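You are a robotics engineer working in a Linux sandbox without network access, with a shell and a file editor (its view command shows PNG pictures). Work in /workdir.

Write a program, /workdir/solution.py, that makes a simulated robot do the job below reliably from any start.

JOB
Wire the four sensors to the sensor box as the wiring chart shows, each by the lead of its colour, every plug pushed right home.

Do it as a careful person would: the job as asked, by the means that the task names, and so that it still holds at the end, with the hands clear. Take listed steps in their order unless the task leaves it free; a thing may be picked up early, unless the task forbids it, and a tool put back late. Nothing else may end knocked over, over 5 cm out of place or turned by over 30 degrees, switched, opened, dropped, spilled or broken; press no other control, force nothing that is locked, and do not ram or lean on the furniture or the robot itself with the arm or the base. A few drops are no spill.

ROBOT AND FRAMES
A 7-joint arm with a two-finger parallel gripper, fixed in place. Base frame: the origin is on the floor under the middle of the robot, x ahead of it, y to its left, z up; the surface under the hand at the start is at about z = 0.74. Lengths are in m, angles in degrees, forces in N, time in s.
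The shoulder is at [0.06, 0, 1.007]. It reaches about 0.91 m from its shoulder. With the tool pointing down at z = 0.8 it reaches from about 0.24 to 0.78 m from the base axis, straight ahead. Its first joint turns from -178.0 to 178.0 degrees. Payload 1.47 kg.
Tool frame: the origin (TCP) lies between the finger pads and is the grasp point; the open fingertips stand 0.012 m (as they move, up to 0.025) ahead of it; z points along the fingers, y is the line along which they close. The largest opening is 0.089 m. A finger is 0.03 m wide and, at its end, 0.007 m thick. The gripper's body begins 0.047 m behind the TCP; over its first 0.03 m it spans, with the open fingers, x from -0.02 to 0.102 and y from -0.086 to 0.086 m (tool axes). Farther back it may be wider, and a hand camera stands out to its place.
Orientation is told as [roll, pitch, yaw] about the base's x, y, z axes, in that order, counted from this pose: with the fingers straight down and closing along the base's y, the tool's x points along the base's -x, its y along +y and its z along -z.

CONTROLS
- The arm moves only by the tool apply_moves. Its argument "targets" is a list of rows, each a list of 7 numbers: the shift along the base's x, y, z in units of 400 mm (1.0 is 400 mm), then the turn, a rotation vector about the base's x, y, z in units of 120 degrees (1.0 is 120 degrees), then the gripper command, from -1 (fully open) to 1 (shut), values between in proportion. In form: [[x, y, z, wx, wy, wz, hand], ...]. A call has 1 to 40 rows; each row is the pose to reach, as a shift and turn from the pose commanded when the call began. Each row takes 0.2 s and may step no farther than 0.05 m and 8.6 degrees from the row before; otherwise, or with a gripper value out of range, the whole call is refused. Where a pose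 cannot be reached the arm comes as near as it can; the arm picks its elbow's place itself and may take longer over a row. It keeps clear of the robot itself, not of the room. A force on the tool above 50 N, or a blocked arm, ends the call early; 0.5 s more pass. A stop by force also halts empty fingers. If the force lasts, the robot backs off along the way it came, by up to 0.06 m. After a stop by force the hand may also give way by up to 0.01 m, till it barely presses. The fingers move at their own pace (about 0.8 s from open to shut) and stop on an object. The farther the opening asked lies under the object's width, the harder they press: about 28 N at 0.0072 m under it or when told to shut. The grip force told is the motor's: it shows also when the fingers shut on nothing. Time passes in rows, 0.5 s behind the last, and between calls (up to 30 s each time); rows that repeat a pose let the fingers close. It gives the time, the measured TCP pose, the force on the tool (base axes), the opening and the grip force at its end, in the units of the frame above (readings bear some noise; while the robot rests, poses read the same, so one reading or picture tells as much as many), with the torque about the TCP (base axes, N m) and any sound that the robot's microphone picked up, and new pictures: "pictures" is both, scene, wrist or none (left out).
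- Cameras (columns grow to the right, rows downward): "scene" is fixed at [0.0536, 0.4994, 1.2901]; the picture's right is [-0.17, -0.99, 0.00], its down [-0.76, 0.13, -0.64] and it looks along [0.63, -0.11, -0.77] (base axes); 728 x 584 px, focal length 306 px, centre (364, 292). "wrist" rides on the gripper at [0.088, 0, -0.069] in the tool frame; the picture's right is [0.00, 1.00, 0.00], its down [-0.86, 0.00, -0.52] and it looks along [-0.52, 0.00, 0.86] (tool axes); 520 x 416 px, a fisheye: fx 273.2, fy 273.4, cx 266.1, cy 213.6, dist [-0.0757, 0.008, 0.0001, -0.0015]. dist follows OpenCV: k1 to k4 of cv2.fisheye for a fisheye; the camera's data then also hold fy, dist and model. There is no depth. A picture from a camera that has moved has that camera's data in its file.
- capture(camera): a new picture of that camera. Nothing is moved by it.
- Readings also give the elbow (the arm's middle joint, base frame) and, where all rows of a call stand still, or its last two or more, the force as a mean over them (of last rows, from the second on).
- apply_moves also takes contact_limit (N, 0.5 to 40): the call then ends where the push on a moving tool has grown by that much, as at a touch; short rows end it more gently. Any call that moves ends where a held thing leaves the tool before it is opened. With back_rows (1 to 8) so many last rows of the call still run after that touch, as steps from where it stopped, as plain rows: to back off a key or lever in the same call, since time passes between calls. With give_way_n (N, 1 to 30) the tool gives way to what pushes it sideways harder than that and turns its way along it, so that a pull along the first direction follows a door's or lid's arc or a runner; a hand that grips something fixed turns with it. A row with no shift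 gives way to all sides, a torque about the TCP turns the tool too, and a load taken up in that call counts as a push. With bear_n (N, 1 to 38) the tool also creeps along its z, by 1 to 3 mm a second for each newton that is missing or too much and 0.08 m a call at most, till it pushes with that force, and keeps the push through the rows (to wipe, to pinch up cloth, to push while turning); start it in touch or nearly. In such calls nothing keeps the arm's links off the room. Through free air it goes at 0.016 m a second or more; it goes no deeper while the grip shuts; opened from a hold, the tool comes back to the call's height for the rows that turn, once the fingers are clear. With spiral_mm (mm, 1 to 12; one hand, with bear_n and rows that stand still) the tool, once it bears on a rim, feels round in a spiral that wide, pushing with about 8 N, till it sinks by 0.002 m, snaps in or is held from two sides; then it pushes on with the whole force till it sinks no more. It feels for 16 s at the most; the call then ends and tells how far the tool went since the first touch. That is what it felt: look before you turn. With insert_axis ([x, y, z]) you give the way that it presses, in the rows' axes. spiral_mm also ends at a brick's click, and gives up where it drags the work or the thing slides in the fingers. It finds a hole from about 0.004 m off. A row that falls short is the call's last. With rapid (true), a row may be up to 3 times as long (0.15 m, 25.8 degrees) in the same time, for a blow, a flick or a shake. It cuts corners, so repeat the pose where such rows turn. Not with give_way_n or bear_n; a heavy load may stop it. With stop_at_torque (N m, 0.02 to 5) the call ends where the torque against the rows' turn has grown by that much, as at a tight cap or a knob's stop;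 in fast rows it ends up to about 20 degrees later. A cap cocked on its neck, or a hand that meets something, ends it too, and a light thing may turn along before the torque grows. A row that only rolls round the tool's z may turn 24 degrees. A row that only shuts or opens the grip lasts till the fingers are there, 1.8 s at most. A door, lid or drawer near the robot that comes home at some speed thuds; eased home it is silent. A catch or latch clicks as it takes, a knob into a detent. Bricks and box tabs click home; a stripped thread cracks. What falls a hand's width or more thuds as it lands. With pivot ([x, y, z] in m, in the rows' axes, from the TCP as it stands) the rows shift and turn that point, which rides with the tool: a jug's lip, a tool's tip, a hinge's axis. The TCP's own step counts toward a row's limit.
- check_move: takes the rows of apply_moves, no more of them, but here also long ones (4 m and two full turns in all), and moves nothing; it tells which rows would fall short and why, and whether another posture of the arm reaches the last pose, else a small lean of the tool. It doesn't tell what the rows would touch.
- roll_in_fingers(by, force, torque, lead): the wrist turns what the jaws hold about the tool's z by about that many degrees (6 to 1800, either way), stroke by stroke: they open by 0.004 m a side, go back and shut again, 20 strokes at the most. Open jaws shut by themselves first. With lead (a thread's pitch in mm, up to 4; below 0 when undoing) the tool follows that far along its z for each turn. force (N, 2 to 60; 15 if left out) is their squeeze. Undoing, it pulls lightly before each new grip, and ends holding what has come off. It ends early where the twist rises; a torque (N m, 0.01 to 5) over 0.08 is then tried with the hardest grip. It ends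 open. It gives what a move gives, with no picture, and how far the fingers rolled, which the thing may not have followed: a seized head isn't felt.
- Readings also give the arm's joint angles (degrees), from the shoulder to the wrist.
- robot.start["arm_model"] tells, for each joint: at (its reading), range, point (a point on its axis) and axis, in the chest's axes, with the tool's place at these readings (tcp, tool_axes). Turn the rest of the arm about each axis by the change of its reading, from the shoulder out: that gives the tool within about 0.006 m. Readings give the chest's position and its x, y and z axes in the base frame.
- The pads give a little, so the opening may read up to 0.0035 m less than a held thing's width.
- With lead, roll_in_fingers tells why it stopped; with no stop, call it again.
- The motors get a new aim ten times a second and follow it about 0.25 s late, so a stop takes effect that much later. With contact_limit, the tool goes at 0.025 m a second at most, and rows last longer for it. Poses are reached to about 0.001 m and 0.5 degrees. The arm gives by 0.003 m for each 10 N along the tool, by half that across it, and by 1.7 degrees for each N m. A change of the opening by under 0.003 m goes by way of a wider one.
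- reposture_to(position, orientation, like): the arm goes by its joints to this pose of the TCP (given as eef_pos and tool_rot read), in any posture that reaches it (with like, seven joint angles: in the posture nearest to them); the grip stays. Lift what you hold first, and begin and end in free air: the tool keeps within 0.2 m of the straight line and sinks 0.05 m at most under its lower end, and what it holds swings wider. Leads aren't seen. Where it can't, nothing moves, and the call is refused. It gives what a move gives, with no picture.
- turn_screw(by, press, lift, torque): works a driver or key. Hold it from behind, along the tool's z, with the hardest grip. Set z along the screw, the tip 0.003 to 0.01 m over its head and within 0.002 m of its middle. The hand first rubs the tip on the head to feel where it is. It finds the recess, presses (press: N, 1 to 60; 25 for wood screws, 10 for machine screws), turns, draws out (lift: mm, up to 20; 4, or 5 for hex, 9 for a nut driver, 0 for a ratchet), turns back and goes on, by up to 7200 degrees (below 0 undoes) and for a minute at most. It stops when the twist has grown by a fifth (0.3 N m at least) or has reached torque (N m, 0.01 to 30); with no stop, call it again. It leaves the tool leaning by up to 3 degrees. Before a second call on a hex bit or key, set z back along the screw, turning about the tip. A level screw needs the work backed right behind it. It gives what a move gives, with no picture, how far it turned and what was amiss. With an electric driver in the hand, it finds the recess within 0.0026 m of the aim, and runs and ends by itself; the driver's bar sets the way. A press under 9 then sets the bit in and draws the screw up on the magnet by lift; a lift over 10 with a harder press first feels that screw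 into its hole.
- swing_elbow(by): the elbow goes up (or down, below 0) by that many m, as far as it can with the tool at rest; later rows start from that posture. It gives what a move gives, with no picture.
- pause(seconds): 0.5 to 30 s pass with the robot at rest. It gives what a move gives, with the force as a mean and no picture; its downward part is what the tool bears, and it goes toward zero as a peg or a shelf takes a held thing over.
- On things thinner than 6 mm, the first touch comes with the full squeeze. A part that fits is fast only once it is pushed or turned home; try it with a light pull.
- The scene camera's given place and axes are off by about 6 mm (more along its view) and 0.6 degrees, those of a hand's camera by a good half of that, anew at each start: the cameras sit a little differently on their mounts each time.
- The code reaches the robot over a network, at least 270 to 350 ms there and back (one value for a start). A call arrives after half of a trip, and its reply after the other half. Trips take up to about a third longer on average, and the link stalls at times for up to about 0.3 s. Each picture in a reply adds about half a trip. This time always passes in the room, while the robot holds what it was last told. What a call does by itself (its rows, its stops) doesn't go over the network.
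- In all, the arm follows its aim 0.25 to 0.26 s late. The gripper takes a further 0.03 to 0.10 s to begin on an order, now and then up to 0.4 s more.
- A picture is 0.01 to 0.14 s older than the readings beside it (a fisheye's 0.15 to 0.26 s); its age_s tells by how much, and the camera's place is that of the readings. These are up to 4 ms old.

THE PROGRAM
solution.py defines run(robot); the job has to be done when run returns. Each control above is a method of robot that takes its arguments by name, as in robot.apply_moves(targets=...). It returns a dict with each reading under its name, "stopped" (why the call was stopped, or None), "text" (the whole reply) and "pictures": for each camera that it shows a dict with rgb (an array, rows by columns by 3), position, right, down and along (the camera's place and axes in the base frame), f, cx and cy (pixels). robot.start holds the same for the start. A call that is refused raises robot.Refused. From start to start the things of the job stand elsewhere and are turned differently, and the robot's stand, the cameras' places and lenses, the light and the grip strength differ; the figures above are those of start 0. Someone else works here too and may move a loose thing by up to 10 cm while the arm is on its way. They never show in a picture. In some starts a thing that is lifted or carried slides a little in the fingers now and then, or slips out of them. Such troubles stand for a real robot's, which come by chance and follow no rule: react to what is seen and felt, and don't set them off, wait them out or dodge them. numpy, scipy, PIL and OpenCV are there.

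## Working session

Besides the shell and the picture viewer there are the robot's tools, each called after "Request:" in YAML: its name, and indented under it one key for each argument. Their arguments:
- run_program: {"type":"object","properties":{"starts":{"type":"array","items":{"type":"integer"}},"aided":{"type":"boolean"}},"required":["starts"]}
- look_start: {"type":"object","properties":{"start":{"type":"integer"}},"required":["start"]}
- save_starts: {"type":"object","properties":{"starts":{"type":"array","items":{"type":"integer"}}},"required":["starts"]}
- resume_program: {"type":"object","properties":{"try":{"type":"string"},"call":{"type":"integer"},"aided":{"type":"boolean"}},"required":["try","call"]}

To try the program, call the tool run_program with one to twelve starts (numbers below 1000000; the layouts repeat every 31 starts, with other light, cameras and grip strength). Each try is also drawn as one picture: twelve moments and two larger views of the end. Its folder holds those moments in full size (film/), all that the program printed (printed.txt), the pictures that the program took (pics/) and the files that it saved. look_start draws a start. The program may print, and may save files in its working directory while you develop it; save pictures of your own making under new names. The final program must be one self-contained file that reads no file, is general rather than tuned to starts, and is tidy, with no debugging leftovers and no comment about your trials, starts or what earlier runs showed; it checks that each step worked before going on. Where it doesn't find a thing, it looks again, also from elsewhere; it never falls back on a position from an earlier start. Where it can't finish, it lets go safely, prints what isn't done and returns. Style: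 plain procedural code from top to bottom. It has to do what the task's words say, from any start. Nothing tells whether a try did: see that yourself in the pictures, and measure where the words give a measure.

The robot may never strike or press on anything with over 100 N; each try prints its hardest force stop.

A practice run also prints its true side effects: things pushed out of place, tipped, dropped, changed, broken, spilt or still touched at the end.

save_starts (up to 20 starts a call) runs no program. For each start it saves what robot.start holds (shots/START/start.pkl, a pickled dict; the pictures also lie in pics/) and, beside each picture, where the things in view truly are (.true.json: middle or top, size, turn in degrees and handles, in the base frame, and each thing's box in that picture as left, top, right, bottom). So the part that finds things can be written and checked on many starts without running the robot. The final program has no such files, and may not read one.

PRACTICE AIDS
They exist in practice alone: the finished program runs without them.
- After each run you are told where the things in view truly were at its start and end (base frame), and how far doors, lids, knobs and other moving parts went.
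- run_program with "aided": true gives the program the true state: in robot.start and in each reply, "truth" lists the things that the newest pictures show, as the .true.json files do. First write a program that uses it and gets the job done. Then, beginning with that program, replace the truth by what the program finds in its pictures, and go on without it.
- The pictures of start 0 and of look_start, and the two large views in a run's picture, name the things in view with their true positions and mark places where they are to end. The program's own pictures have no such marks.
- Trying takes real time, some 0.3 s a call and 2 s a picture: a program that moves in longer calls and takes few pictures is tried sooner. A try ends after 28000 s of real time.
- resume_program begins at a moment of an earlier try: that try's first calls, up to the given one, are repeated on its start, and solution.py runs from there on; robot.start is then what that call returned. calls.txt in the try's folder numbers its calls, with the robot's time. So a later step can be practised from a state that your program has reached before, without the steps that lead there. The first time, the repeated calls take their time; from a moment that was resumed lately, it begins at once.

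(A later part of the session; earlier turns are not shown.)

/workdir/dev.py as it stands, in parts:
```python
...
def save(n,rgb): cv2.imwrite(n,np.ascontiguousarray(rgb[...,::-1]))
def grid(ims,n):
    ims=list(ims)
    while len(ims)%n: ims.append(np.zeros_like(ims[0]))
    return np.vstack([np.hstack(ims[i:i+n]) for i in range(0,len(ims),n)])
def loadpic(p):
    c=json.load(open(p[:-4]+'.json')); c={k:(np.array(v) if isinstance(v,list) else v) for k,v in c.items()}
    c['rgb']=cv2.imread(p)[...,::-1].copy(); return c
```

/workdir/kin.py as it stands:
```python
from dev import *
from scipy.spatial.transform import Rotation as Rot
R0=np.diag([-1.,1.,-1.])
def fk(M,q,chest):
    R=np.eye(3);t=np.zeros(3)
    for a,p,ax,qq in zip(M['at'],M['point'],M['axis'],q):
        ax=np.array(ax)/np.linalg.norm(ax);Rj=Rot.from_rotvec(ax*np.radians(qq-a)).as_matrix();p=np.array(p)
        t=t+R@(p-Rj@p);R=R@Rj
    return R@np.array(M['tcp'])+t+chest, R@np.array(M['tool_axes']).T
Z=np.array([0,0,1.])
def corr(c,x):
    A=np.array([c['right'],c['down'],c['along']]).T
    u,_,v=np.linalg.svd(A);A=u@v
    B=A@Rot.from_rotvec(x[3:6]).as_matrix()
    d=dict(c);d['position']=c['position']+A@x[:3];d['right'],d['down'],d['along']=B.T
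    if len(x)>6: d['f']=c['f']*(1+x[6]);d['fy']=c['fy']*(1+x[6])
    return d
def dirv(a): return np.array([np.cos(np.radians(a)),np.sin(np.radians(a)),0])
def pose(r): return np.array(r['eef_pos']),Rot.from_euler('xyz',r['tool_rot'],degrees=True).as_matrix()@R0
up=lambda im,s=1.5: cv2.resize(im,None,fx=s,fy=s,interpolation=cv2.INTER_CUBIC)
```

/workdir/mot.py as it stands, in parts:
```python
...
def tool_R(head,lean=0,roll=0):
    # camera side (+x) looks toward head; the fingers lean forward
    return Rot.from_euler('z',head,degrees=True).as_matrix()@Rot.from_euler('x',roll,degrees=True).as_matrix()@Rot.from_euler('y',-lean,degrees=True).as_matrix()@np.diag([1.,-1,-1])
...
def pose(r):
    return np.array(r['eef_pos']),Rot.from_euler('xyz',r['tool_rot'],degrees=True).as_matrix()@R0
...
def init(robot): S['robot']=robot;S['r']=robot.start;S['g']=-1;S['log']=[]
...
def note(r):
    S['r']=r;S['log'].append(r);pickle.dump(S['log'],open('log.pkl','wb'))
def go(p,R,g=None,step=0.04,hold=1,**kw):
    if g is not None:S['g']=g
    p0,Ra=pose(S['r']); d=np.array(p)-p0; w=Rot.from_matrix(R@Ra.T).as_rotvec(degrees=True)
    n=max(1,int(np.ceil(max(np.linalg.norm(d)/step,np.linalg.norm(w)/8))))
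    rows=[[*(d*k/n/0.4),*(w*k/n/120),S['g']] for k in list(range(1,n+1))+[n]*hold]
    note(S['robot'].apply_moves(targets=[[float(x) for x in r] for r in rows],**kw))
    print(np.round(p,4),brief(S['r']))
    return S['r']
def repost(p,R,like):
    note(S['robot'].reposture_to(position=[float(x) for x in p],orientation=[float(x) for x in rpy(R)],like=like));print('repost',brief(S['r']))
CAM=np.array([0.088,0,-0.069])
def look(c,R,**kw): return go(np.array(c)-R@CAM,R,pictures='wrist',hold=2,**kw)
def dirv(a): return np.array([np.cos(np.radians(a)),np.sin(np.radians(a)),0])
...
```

Request:
resume_program:
  try: "004_start0"
  call: 15

```text
start 0: the program ran to its end; ended at 140 s after 57 calls; force stops 0; side effects: none; picture: runs/005_start0/film.png
truly, at the start (base frame, m): green lead middle [0.638, 0.274, 0.743]; green plug middle [0.515, 0.307, 0.747], turned -114.0 degrees; green plug middle [0.532, 0.349, 0.747], turned 65.0 degrees; yellow lead middle [0.503, 0.276, 0.743]; yellow plug middle [0.416, 0.348, 0.747], turned -121.0 degrees; yellow plug middle [0.438, 0.389, 0.747], turned 63.0 degrees; purple lead middle [0.193, 0.463, 0.743]; purple plug middle [0.295, 0.386, 0.747], turned -116.0 degrees; purple plug middle [0.315, 0.427, 0.747], turned -116.0 degrees; orange lead middle [0.324, 0.586, 0.743]; orange plug middle [0.383, 0.473, 0.747], turned -152.0 degrees; orange plug middle [0.421, 0.5, 0.747], turned -145.0 degrees
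truly, at the end (base frame, m): green lead middle [0.638, 0.273, 0.743]; green plug middle [0.516, 0.309, 0.748], turned 69.0 degrees; green plug middle [0.532, 0.349, 0.747], turned 65.0 degrees; yellow lead middle [0.312, 0.445, 0.751]; yellow plug middle [0.182, 0.463, 0.748], turned 79.0 degrees; yellow plug middle [0.373, 0.571, 0.78], turned 11.0 degrees; purple lead middle [0.185, 0.46, 0.741]; purple plug middle [0.283, 0.379, 0.748], turned -113.0 degrees; purple plug middle [0.313, 0.429, 0.748], turned -116.0 degrees; orange lead middle [0.324, 0.586, 0.743]; orange plug middle [0.383, 0.473, 0.747], turned -152.0 degrees; orange plug middle [0.421, 0.5, 0.747], turned -145.0 degrees; wiring chart middle [0.663, 0.623, 0.873], turned -33.0 degrees
truly, parts that move: brown mailer left inner wall turns from 90 (shut) to 0 (open) degrees: -0 at the start, -0 to -0 on the way, -0 at the end; brown mailer left wall top turns from 90 (shut) to 0 (open) degrees: -0 at the start, -0 to -0 on the way, -0 at the end
1.0069]
chest axes: [[1.0, 0.0, 0.0004], [0.0, 1.0, 0.0004], [-0.0004, -0.0004, 1.0]]
[10.8 -0.4 -2.5] [-17.9   0.8   3.7] [-0.28, 0.25, -0.02] [0.0, 18.7, -135.0] None [] 
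[10.8 -0.5 -2.4] [-14.4   1.1   2.8] [-0.29, 0.25, -0.04] [0.0, 18.9, -135.0] None [] 
[10.8 -0.4 -2.3] [-11.1   0.7   1.5] [-0.21, 0.19, 0.02] [0.0, 19.1, -135.0] None [] 
[10.8 -0.4 -2.3] [-10.6   1.1   1.4] [-0.21, 0.18, -0.04] [0.0, 19.1, -135.0] None [] 
[10.8 -0.5 -2.2] [-8.   0.8  0.1] [-0.17, 0.13, -0.04] [0.0, 19.3, -135.0] None [] 
[10.8 -0.4 -2. ] [-5.7 -0.1 -0.6] [-0.15, 0.13, 0.0] [0.0, 19.5, -135.0] None [] 
[10.8 -0.3 -1.8] [-2.6 -0.2 -2.5] [-0.05, 0.08, 0.01] [0.0, 19.7, -135.0] None [] 
[10.8 -0.3 -1.8] [-2.9 -0.2 -2.2] [-0.1, 0.07, 0.03] [0.0, 19.7, -135.0] None [] 
[10.6 -0.5 -1.2] [ 0.1 -0.6 -3.8] [-0.08, 0.05, 0.03] [-0.1, 19.9, -135.0] None [] 
[10.6 -0.5 -0.9] [ 2.6 -1.2 -3.3] [0.03, 0.03, 0.06] [-0.1, 20.1, -135.0] None [] 
[10.6 -0.1 -0.1] [ 5.1 -1.4 -4.5] [0.06, -0.03, 0.02] [-0.1, 20.3, -135.0] None [] 
[10.6 -0.1 -0. ] [ 1.9 -1.4 -1.6] [0.04, -0.01, 0.07] [-0.1, 20.2, -135.0] None [] 
[10.6 -0.1 -0.1] [-0.2 -0.7 -0.3] [0.01, -0.04, -0.01] [-0.1, 20.1, -135.0] None [] 
[10.6 -0.1 -0.3] [-3.8  0.1  1.4] [-0.01, 0.04, -0.01] [-0.1, 19.9, -135.0] None [] 
[10.6 -0.1 -0.3] [-3.6  0.3  1.2] [0.0, -0.01, 0.02] [-0.1, 19.9, -135.0] None [] 
[10.6 -0.1 -0.8] [-6.3  0.1  1.2] [-0.11, 0.06, 0.01] [0.0, 19.6, -135.0] None [] 
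[10.7 -0.1 -0.9] [-8.7  0.6  1.7] [-0.09, 0.07, -0.03] [0.0, 19.5, -135.0] None [] 
[10.8 -0.3 -1.3] [-9.7  0.4  1.9] [-0.11, 0.11, 0.0] [0.0, 19.4, -134.9] None [] 
[11.  -0.3 -1.7] [-11.3   1.1   2.4] [-0.15, 0.12, -0.02] [0.0, 19.3, -135.0] None [] 
[10.9 -0.3 -1.8] [-15.    0.9   4.6] [-0.23, 0.21, -0.03] [0.0, 19.0, -135.0] None [] 
[11.  -0.2 -2. ] [-17.5   2.1   5.2] [-0.25, 0.19, -0.04] [0.1, 18.9, -135.0] None [] 
[10.9 -0.3 -2.1] [-17.7   0.9   3.9] [-0.27, 0.26, -0.03] [0.0, 18.8, -135.0] None [] 
[11.  -0.2 -2.1] [-20.    1.8   4.8] [-0.28, 0.28, -0.04] [0.1, 18.7, -135.0] None [] 
[11.2 -0.4 -2.7] [-23.    1.9   5.8] [-0.38, 0.3, -0.05] [0.1, 18.4, -135.0] None [] 
[11.3 -0.3 -2.6] [-14.3   0.7   2.4] [-0.28, 0.26, 0.03] [0.0, 18.9, -135.0] None [] 
[11.2 -0.3 -2.6] [-0.1  0.1  0. ] [0.02, -0.01, -0.02] [0.0, 18.8, -135.0] None [] 
[0.3199 0.517  0.8742] time_s=139.3 eef_po=[0.3203, 0.5177, 0.8743] tool_r=[0.1, 35.1, -134.8] ft_for=[0.0, 0.3, -0.4] grippe=0.0268 finger=0.0 joint =[122.6, 27.2, -53.6, 128.3, 39.7, 5.0, -5.6] stoppe=None
```

```bash
cd /workdir; head -26 runs/005_start0/printed.txt | cut -c1-260; python3 -c "
from kin import *
import glob
W=[loadpic(f)['rgb'] for f in sorted(glob.glob('runs/005_start0/pics/*wrist.png'))]
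S=[loadpic(f)['rgb'] for f in sorted(glob.glob('runs/005_start0/pics/*scene.png'))]
print(len(W),len(S))
save('v/a.png',np.vstack([grid(W[-6:],3),grid([up(s[200:560,180:440],2) for s in (S[-5],S[-3],S[-1])],3)]))
"
```

```text
[0.02509052 0.00029759 0.03354323]
[0.4456 0.3853 0.8406] time_s=39.8 eef_po=[0.4452, 0.3852, 0.8412] tool_r=[0.1, 19.9, -27.3] ft_for=[-0.2, 0.6, -0.3] grippe=0.0153 finger=27.8 joint =[92.2, 73.0, -88.4, 94.7, 82.0, 105.0, -153.6] stoppe=None
[0.325  0.5225 0.8341] time_s=44.8 eef_po=[0.3261, 0.5231, 0.8337] tool_r=[0.0, 20.0, -135.0] ft_for=[0.0, -0.3, 0.3] grippe=0.0145 finger=27.9 joint =[113.1, 34.1, -50.2, 116.4, 39.4, 26.4, -6.2] stoppe=None
[0.3575 0.555  0.8041] time_s=47.9 eef_po=[0.3565, 0.5544, 0.8048] tool_r=[-0.1, 20.0, -135.0] ft_for=[0.5, 0.5, -0.5] grippe=0.0145 finger=28.2 joint =[103.0, 42.3, -43.2, 106.1, 42.8, 27.5, -8.5] stoppe=None
[-3.7  0.1  0.5] [ 0.1  0.4 -0.3] [0.0, 0.01, 0.06] [-0.1, 20.0, -135.0] None [] 
[-2.1  0.2  0.4] [ 0.1 -0.2 -0.1] [-0.01, -0.01, 0.02] [-0.1, 20.0, -135.0] None [] 
[-1.6 -0.3  0.1] [ 0.1  0.1 -0.3] [-0.03, 0.0, 0.0] [-0.1, 20.0, -135.0] None [] 
[-0.4 -0.3  0.3] [ 0.   0.  -0.3] [-0.01, -0.03, 0.03] [-0.1, 20.0, -135.0] None [] 
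[ 0.8 -0.  -0. ] [-0.3 -0.1 -0.4] [-0.01, 0.0, 0.03] [-0.1, 20.0, -135.0] None [] 
[ 0.8 -0.  -0. ] [-0.1 -0.3 -0.5] [-0.03, 0.03, 0.08] [-0.1, 20.0, -135.0] None [] 
[ 1.7 -0.2  0.3] [-1.5 -0.5  0. ] [-0.02, 0.06, 0.03] [-0.1, 20.0, -135.0] None [] 
[ 2.3 -0.2  0.2] [-3.  -0.9  0.4] [0.03, 0.06, 0.01] [-0.1, 19.9, -135.0] None [] 
[ 3.  -0.1  0.1] [-3.5 -0.8  1. ] [-0.03, 0.06, 0.04] [-0.1, 19.9, -135.0] None [] 
[ 3.6 -0.2 -0.1] [-4.4 -0.5  1. ] [-0.04, 0.1, 0.01] [-0.1, 19.8, -135.0] None [] 
[ 4.3 -0.5  0.1] [-5.4 -0.   1.4] [-0.03, 0.08, 0.04] [-0.1, 19.8, -135.0] None [] 
[ 4.7 -0.5  0.1] [-7.  -0.1  1.7] [-0.09, 0.05, 0.01] [-0.1, 19.7, -135.0] None [] 
[ 5.2 -0.4 -0.6] [-8.3  0.6  1.6] [-0.07, 0.11, 0.0] [0.0, 19.6, -135.0] None [] 
[ 5.5 -0.3 -1.2] [-8.8  0.5  0.9] [-0.14, 0.13, -0.01] [0.0, 19.5, -135.0] None [] 
[ 5.6 -0.4 -1.4] [-9.5  0.1  1.2] [-0.13, 0.12, 0.03] [-0.1, 19.4, -135.0] None [] 
[ 6.  -0.4 -1.9] [-10.9   0.6   1. ] [-0.12, 0.16, -0.02] [0.0, 19.2, -135.0] None [] 
[ 6.5 -0.2 -2.2] [-12.8   0.3   1.7] [-0.17, 0.12, -0.01] [0.0, 19.1, -135.0] None [] 
[ 8.7 -0.3 -2.3] [-9.9  0.1  0.8] [-0.14, 0.13, 0.01] [0.0, 19.3, -135.0] None [] 
[ 9.9 -0.3 -2.3] [-10.    0.6   0.9] [-0.15, 0.12, -0.01] [0.0, 19.3, -135.0] None ['heard'] 
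[10.4 -0.3 -2.3] [-10.4   0.1   1.2] [-0.2, 0.16, -0.01] [0.0, 19.3, -135.0] None [] 
[10.5 -0.3 -2.3] [-11.6   0.3   1.5] [-0.19, 0.17, 0.02] [0.0, 19.2, -135.0] None [] 
[10.5 -0.4 -2.3] [-14.9   0.4   2.4] [-0.22, 0.18, -0.05] [0.0, 19.0, -134.9] None [] 
7 6
```

View /workdir/v/a.png

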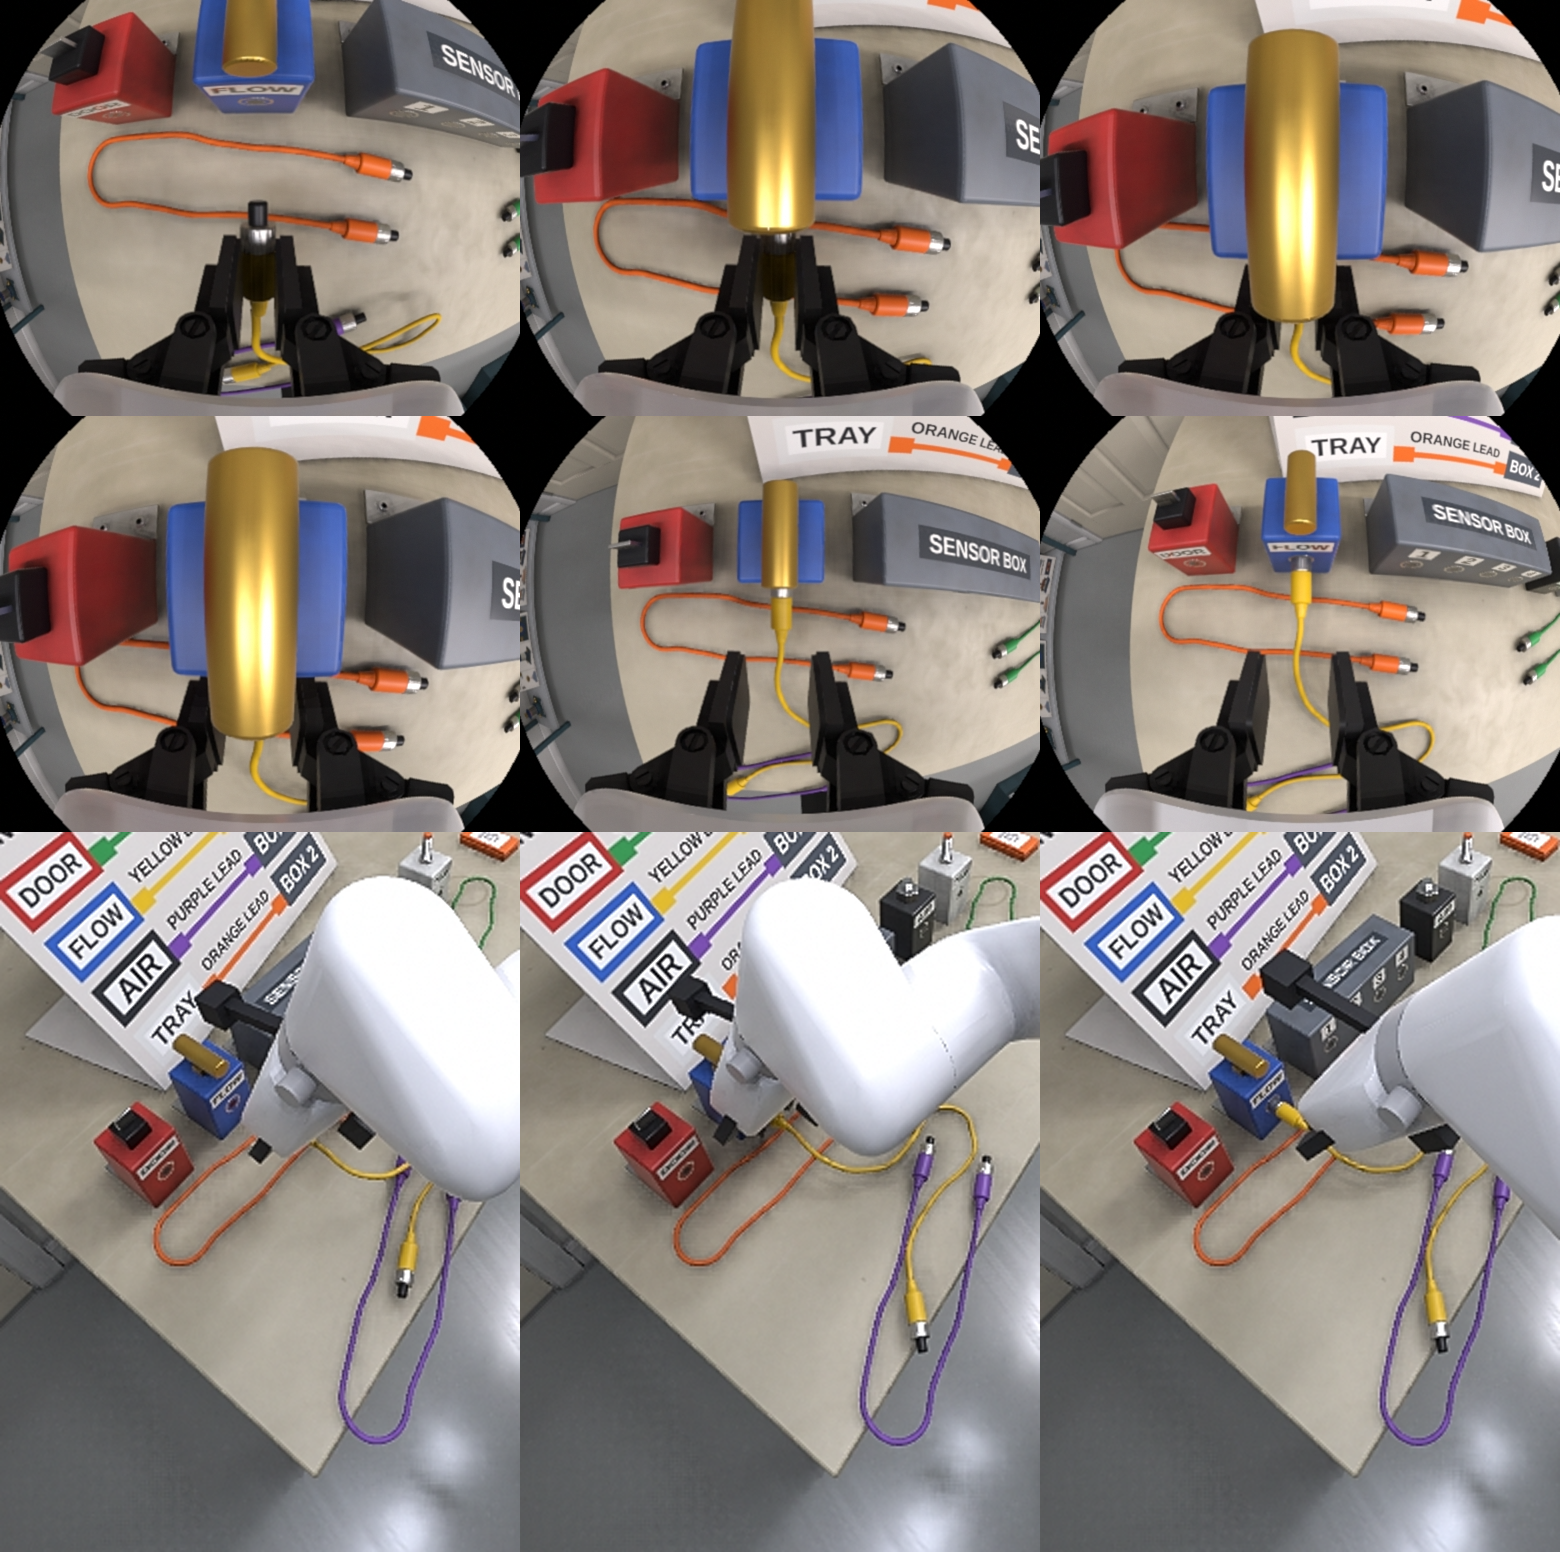

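```bash
cd /workdir; python3 -c "
import pickle,cv2
for r in pickle.load(open('runs/005_start0/log.pkl','rb')):
    if 'heard' in r: print(r['heard'],'|',r['text'][-200:])
print(cv2.imread('runs/005_start0/film.png').shape, cv2.imread('runs/005_start0/film/00_0s.png').shape if 0 else '')
"; ls runs/005_start0/film
```

```text
snap | 55, 1.1867]
joints allow a turn about the tool's z of: [190.0, -230.0]
chest position: [-0.0003, -0.0, 1.0069]
chest axes: [[1.0, 0.0, 0.0002], [0.0, 1.0, 0.0002], [-0.0002, -0.0002, 1.0]]
heard: snap
(1000, 1280, 3) 
00_0s.png
01_18s.png
02_30s.png
03_45s.png
04_53s.png
05_68s.png
06_79s.png
07_94s.png
08_105s.png
09_125s.png
10_135s.png
11_140s.png
```

View /workdir/runs/005_start0/film.png

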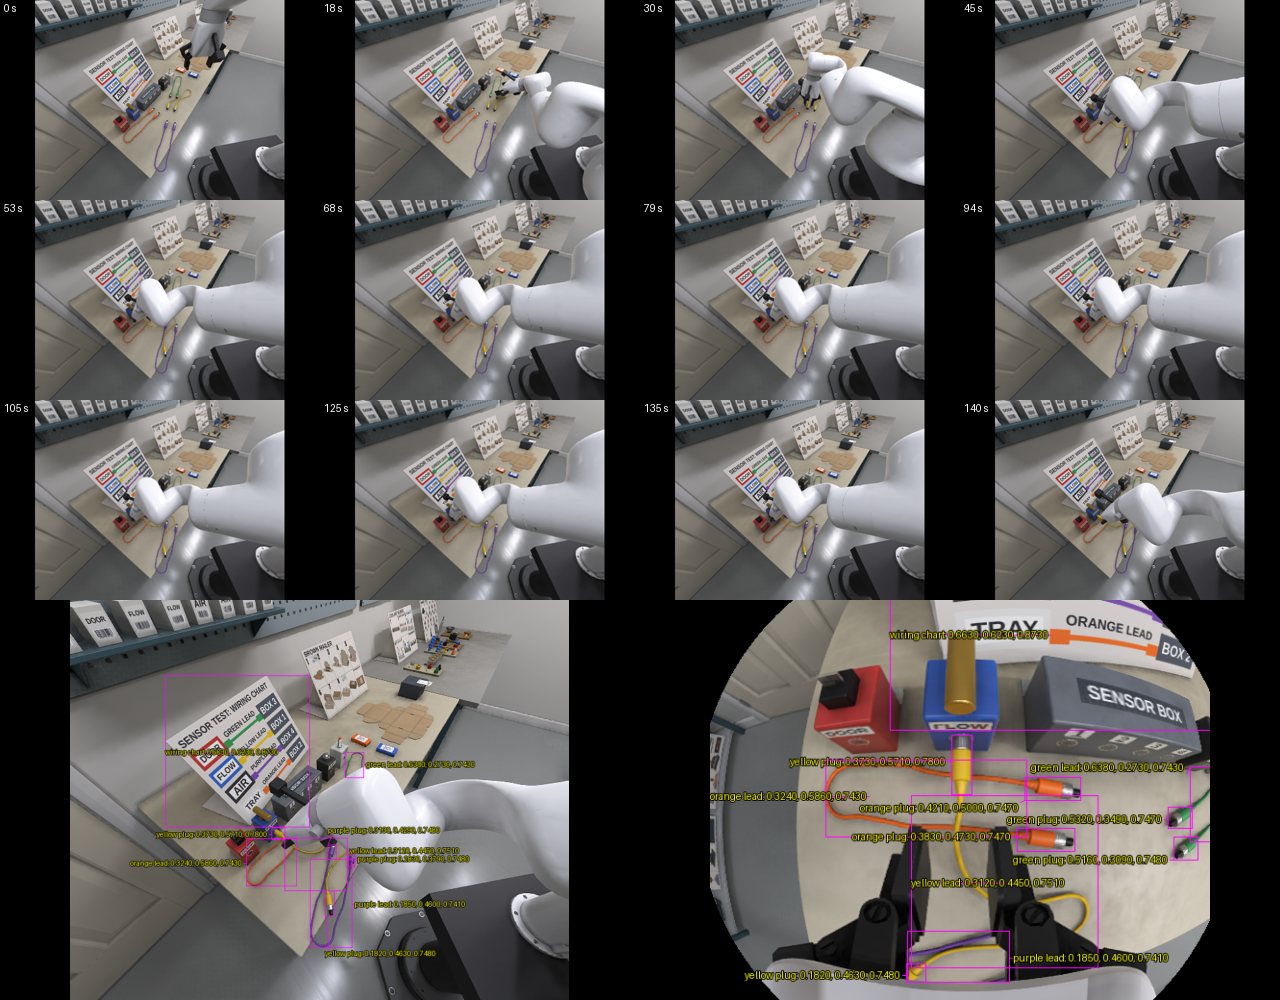

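```bash
cd /workdir; cat >> mot.py <<'E'
def rel(d,g=None,n=1,hold=3,**kw):
    if g is not None:S['g']=g
    rows=[[*(np.array(d)*k/n/0.4),0,0,0,S['g']] for k in list(range(1,n+1))+[n]*hold]
    note(S['robot'].apply_moves(targets=[[float(x) for x in r] for r in rows],**kw));return S['r']
E
cat mot.py > solution.py; cat >> solution.py <<'E'
def run(robot):
    init(robot);S['g']=1
    n=dirv(45);t=dirv(-45)
    tip=np.array([0.02509052,0.00029759,0.03354323])
    sock=np.array([0.3867,0.5836,0.7804])-[0.0014,0.0012,-0.0008]
    R=tool_R(45,20)
    import io,contextlib
    def rep(r,tag):
        p,Rr=pose(r);e=p+Rr@tip-sock;F=np.array(r.get('mean force',r['ft_force']))
        print(tag,(np.array([e@n,e@t,e[2]])*1000).round(1),np.array([F@n,F@t,F[2]]).round(1),r['torque'],r['tool_rot'],r['time_s'],(r['stopped'] or '')[:30],r.get('heard'))
    def q(*a,**k):
        with contextlib.redirect_stdout(io.StringIO()): return go(*a,**k)
    for a,b in ((0,1),(0,-1),(0,2),(0,-2),(0,3),(0,-3),(1,0),(-2,0),(2,0),(3,0),(0,4.5)):
        off=a*0.001*t+b*0.001*Z
        q(sock-0.004*n-R@tip+off,R,step=0.01)
        rep(q(sock-0.003*n-R@tip+off,R),('off',a,b))
        rep(rel(0.009*n,n=6,hold=2,contact_limit=6),'   push')
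        rel(-0.010*n,n=4)
    off=0.003*Z
    q(sock-0.002*n-R@tip+off,R,step=0.01)
    r=rel(0*n,n=1,hold=4,bear_n=18,spiral_mm=5,insert_axis=[float(x) for x in n]);rep(r,'spiral');print(r['text'][-400:])
E
```

```text
(no output)
```

Request:
resume_program:
  try: "005_start0"
  call: 17

```text
start 0: the program ran to its end; ended at 134 s after 46 calls; force stops 0; side effects: st yellow lead b is still touched; picture: runs/006_start0/film.png
truly, at the start (base frame, m): green lead middle [0.638, 0.274, 0.743]; green plug middle [0.515, 0.307, 0.747], turned -114.0 degrees; green plug middle [0.532, 0.349, 0.747], turned 65.0 degrees; yellow lead middle [0.503, 0.276, 0.743]; yellow plug middle [0.416, 0.348, 0.747], turned -121.0 degrees; yellow plug middle [0.438, 0.389, 0.747], turned 63.0 degrees; purple lead middle [0.193, 0.463, 0.743]; purple plug middle [0.295, 0.386, 0.747], turned -116.0 degrees; purple plug middle [0.315, 0.427, 0.747], turned -116.0 degrees; orange lead middle [0.324, 0.586, 0.743]; orange plug middle [0.383, 0.473, 0.747], turned -152.0 degrees; orange plug middle [0.421, 0.5, 0.747], turned -145.0 degrees
truly, at the end (base frame, m): green lead middle [0.638, 0.273, 0.743]; green plug middle [0.516, 0.309, 0.748], turned 69.0 degrees; green plug middle [0.532, 0.349, 0.747], turned 65.0 degrees; yellow lead middle [0.328, 0.444, 0.751]; yellow plug middle [0.197, 0.431, 0.747], turned -54.0 degrees; yellow plug middle [0.373, 0.571, 0.78], turned -45.0 degrees; purple lead middle [0.187, 0.46, 0.741]; purple plug middle [0.284, 0.382, 0.748], turned -111.0 degrees; purple plug middle [0.315, 0.427, 0.748], turned -115.0 degrees; orange lead middle [0.324, 0.586, 0.743]; orange plug middle [0.383, 0.473, 0.747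], turned -152.0 degrees; orange plug middle [0.421, 0.5, 0.747], turned -145.0 degrees; wiring chart middle [0.663, 0.623, 0.873], turned -33.0 degrees
7] [-0.03, 0.08, 0.01] [-0.3, 20.0, -135.1] 59.0  None
('off', 0, 2) [-3.  -0.1  2.1] [0.3 0.4 0.1] [0.0, 0.01, 0.0] [-0.3, 20.2, -135.2] 63.9  None
   push [ 0.8 -0.9  0.6] [-1.6 -0.6 -0.4] [-0.02, -0.02, 0.02] [-0.2, 19.7, -135.0] 66.0 stopped in row 6: the force on None
('off', 0, -2) [-3.   0.9 -2.6] [-0.1  1.1 -0.4] [0.01, 0.0, -0.03] [0.1, 19.9, -134.9] 70.9  None
   push [ 3.7 -0.2 -3.1] [-4.8 -0.2  0.4] [-0.03, 0.09, 0.01] [0.1, 19.6, -134.9] 73.4  None
('off', 0, 3) [-2.7 -0.6  2.4] [0.3 0.3 0.3] [0.0, 0.0, 0.02] [0.1, 19.9, -135.0] 78.3  None
   push [ 0.7 -1.5  1.9] [-1.2 -0.8 -0.2] [0.0, 0.04, 0.03] [0.1, 19.8, -134.9] 80.5 stopped in row 6: the force on None
('off', 0, -3) [-2.9  0.4 -2.8] [ 0.4  0.4 -0.6] [-0.01, 0.0, 0.02] [0.1, 19.9, -134.9] 85.3  None
   push [ 4.3 -0.3 -3. ] [-4.7  0.1  0.4] [-0.06, 0.06, 0.01] [0.2, 19.6, -134.9] 87.7  None
('off', 1, 0) [-2.1  0.9  0.1] [-0.4  0.7 -0.5] [0.01, 0.01, 0.02] [-0.1, 20.2, -135.3] 92.7  None
   push [ 0.7  1.4 -0.4] [-1.4  0.6  0.9] [0.0, 0.0, -0.01] [-0.1, 20.2, -135.4] 94.6 stopped in row 5: the force on None
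('off', -2, 0) [-3.3 -2.1 -0.2] [1.2 0.5 0.1] [0.04, -0.02, 0.02] [0.2, 19.8, -134.7] 99.5  None
   push [ 0.9 -2.  -0.4] [-1.6 -0.1  0.3] [0.01, 0.04, 0.03] [0.2, 19.8, -134.7] 101.5 stopped in row 5: the force on None
('off', 2, 0) [-3.4  2.4 -0.5] [ 0.4 -0.4  0.1] [-0.01, 0.03, -0.01] [0.3, 19.9, -135.2] 106.5  None
   push [ 0.8  2.5 -1.5] [-1.3  0.8 -0.4] [0.01, -0.02, -0.03] [0.3, 19.4, -135.2] 108.7 stopped in row 7: the force on None
('off', 3, 0) [-2.1  2.7  0.7] [ 0.4 -0.2 -0.4] [0.0, 0.0, 0.0] [-0.3, 20.2, -134.9] 113.5  None
   push [0.6 3.  0.1] [-0.7  0.4 -1.3] [-0.06, 0.0, 0.02] [0.0, 19.9, -134.8] 115.6 stopped in row 6: the force on None
('off', 0, 4.5) [-3.2 -0.4  4.3] [ 0.4 -0.1  0.2] [0.02, -0.02, 0.01] [0.1, 19.9, -135.2] 120.5  None
   push [ 0.5 -0.2  3.2] [0.1 0.6 0.7] [0.01, 0.01, 0.0] [0.1, 19.6, -135.2] 122.6 stopped in row 6: the force on None
spiral [10.8  0.  -4.1] [-8.2  0.3  0.6] [-0.01, 0.0, 0.06] [1.2, 15.0, -134.9] 133.9 stopped in row 5: it sank and  snap
4.4, 36.2, -2.4]
elbow: [0.0669, 0.2382, 1.1842]
joints allow a turn about the tool's z of: [190.0, -220.0]
the tool went since the first touch: [0.0087, 0.008, -0.0026]
chest position: [-0.0001, 0.0002, 1.0069]
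chest axes: [[1.0, 0.0, 0.0], [0.0, 1.0, 0.0], [0.0, 0.0, 1.0]]
heard: snap
stopped in row 5: it sank and bears again, or is held from two sides; the commanded pose is now the measured one
```

```bash
cd /workdir; cat runs/006_start0/printed.txt | cut -c1-250; cat mot.py > solution.py; cat >> solution.py <<'E'
def run(robot):
    init(robot)
    n=dirv(45)
    R=tool_R(45,45)
    repost(0.50*n+1.15*Z-R@CAM,R,[45,-20,0,135,0,10,0])
    rel(0*n,hold=1,pictures='wrist')
    look(0.56*n+1.12*Z,tool_R(45,66))
E
```

```text
('off', 0, 1) [-2.9  0.   0.5] [0.1 0.2 0.1] [0.01, 0.01, 0.01] [-0.1, 20.0, -135.0] 48.8  None
   push [ 4.3 -0.3 -0.2] [-5.2  0.   1.3] [-0.03, -0.01, 0.03] [0.0, 19.7, -135.1] 51.5 stopped in row 8: the force on None
('off', 0, -1) [-2.7  0.3 -1.3] [ 0.3 -0.7  0. ] [-0.01, -0.02, 0.02] [-0.3, 20.2, -135.2] 56.5  None
   push [ 4.1 -0.2 -1.8] [-4.9 -0.2  1.7] [-0.03, 0.08, 0.01] [-0.3, 20.0, -135.1] 59.0  None
('off', 0, 2) [-3.  -0.1  2.1] [0.3 0.4 0.1] [0.0, 0.01, 0.0] [-0.3, 20.2, -135.2] 63.9  None
   push [ 0.8 -0.9  0.6] [-1.6 -0.6 -0.4] [-0.02, -0.02, 0.02] [-0.2, 19.7, -135.0] 66.0 stopped in row 6: the force on None
('off', 0, -2) [-3.   0.9 -2.6] [-0.1  1.1 -0.4] [0.01, 0.0, -0.03] [0.1, 19.9, -134.9] 70.9  None
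   push [ 3.7 -0.2 -3.1] [-4.8 -0.2  0.4] [-0.03, 0.09, 0.01] [0.1, 19.6, -134.9] 73.4  None
('off', 0, 3) [-2.7 -0.6  2.4] [0.3 0.3 0.3] [0.0, 0.0, 0.02] [0.1, 19.9, -135.0] 78.3  None
   push [ 0.7 -1.5  1.9] [-1.2 -0.8 -0.2] [0.0, 0.04, 0.03] [0.1, 19.8, -134.9] 80.5 stopped in row 6: the force on None
('off', 0, -3) [-2.9  0.4 -2.8] [ 0.4  0.4 -0.6] [-0.01, 0.0, 0.02] [0.1, 19.9, -134.9] 85.3  None
   push [ 4.3 -0.3 -3. ] [-4.7  0.1  0.4] [-0.06, 0.06, 0.01] [0.2, 19.6, -134.9] 87.7  None
('off', 1, 0) [-2.1  0.9  0.1] [-0.4  0.7 -0.5] [0.01, 0.01, 0.02] [-0.1, 20.2, -135.3] 92.7  None
   push [ 0.7  1.4 -0.4] [-1.4  0.6  0.9] [0.0, 0.0, -0.01] [-0.1, 20.2, -135.4] 94.6 stopped in row 5: the force on None
('off', -2, 0) [-3.3 -2.1 -0.2] [1.2 0.5 0.1] [0.04, -0.02, 0.02] [0.2, 19.8, -134.7] 99.5  None
   push [ 0.9 -2.  -0.4] [-1.6 -0.1  0.3] [0.01, 0.04, 0.03] [0.2, 19.8, -134.7] 101.5 stopped in row 5: the force on None
('off', 2, 0) [-3.4  2.4 -0.5] [ 0.4 -0.4  0.1] [-0.01, 0.03, -0.01] [0.3, 19.9, -135.2] 106.5  None
   push [ 0.8  2.5 -1.5] [-1.3  0.8 -0.4] [0.01, -0.02, -0.03] [0.3, 19.4, -135.2] 108.7 stopped in row 7: the force on None
('off', 3, 0) [-2.1  2.7  0.7] [ 0.4 -0.2 -0.4] [0.0, 0.0, 0.0] [-0.3, 20.2, -134.9] 113.5  None
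   push [0.6 3.  0.1] [-0.7  0.4 -1.3] [-0.06, 0.0, 0.02] [0.0, 19.9, -134.8] 115.6 stopped in row 6: the force on None
('off', 0, 4.5) [-3.2 -0.4  4.3] [ 0.4 -0.1  0.2] [0.02, -0.02, 0.01] [0.1, 19.9, -135.2] 120.5  None
   push [ 0.5 -0.2  3.2] [0.1 0.6 0.7] [0.01, 0.01, 0.0] [0.1, 19.6, -135.2] 122.6 stopped in row 6: the force on None
spiral [10.8  0.  -4.1] [-8.2  0.3  0.6] [-0.01, 0.0, 0.06] [1.2, 15.0, -134.9] 133.9 stopped in row 5: it sank and  snap
4.4, 36.2, -2.4]
elbow: [0.0669, 0.2382, 1.1842]
joints allow a turn about the tool's z of: [190.0, -220.0]
the tool went since the first touch: [0.0087, 0.008, -0.0026]
chest position: [-0.0001, 0.0002, 1.0069]
chest axes: [[1.0, 0.0, 0.0], [0.0, 1.0, 0.0], [0.0, 0.0, 1.0]]
heard: snap
stopped in row 5: it sank and bears again, or is held from two sides; the commanded pose is now the measured one
```

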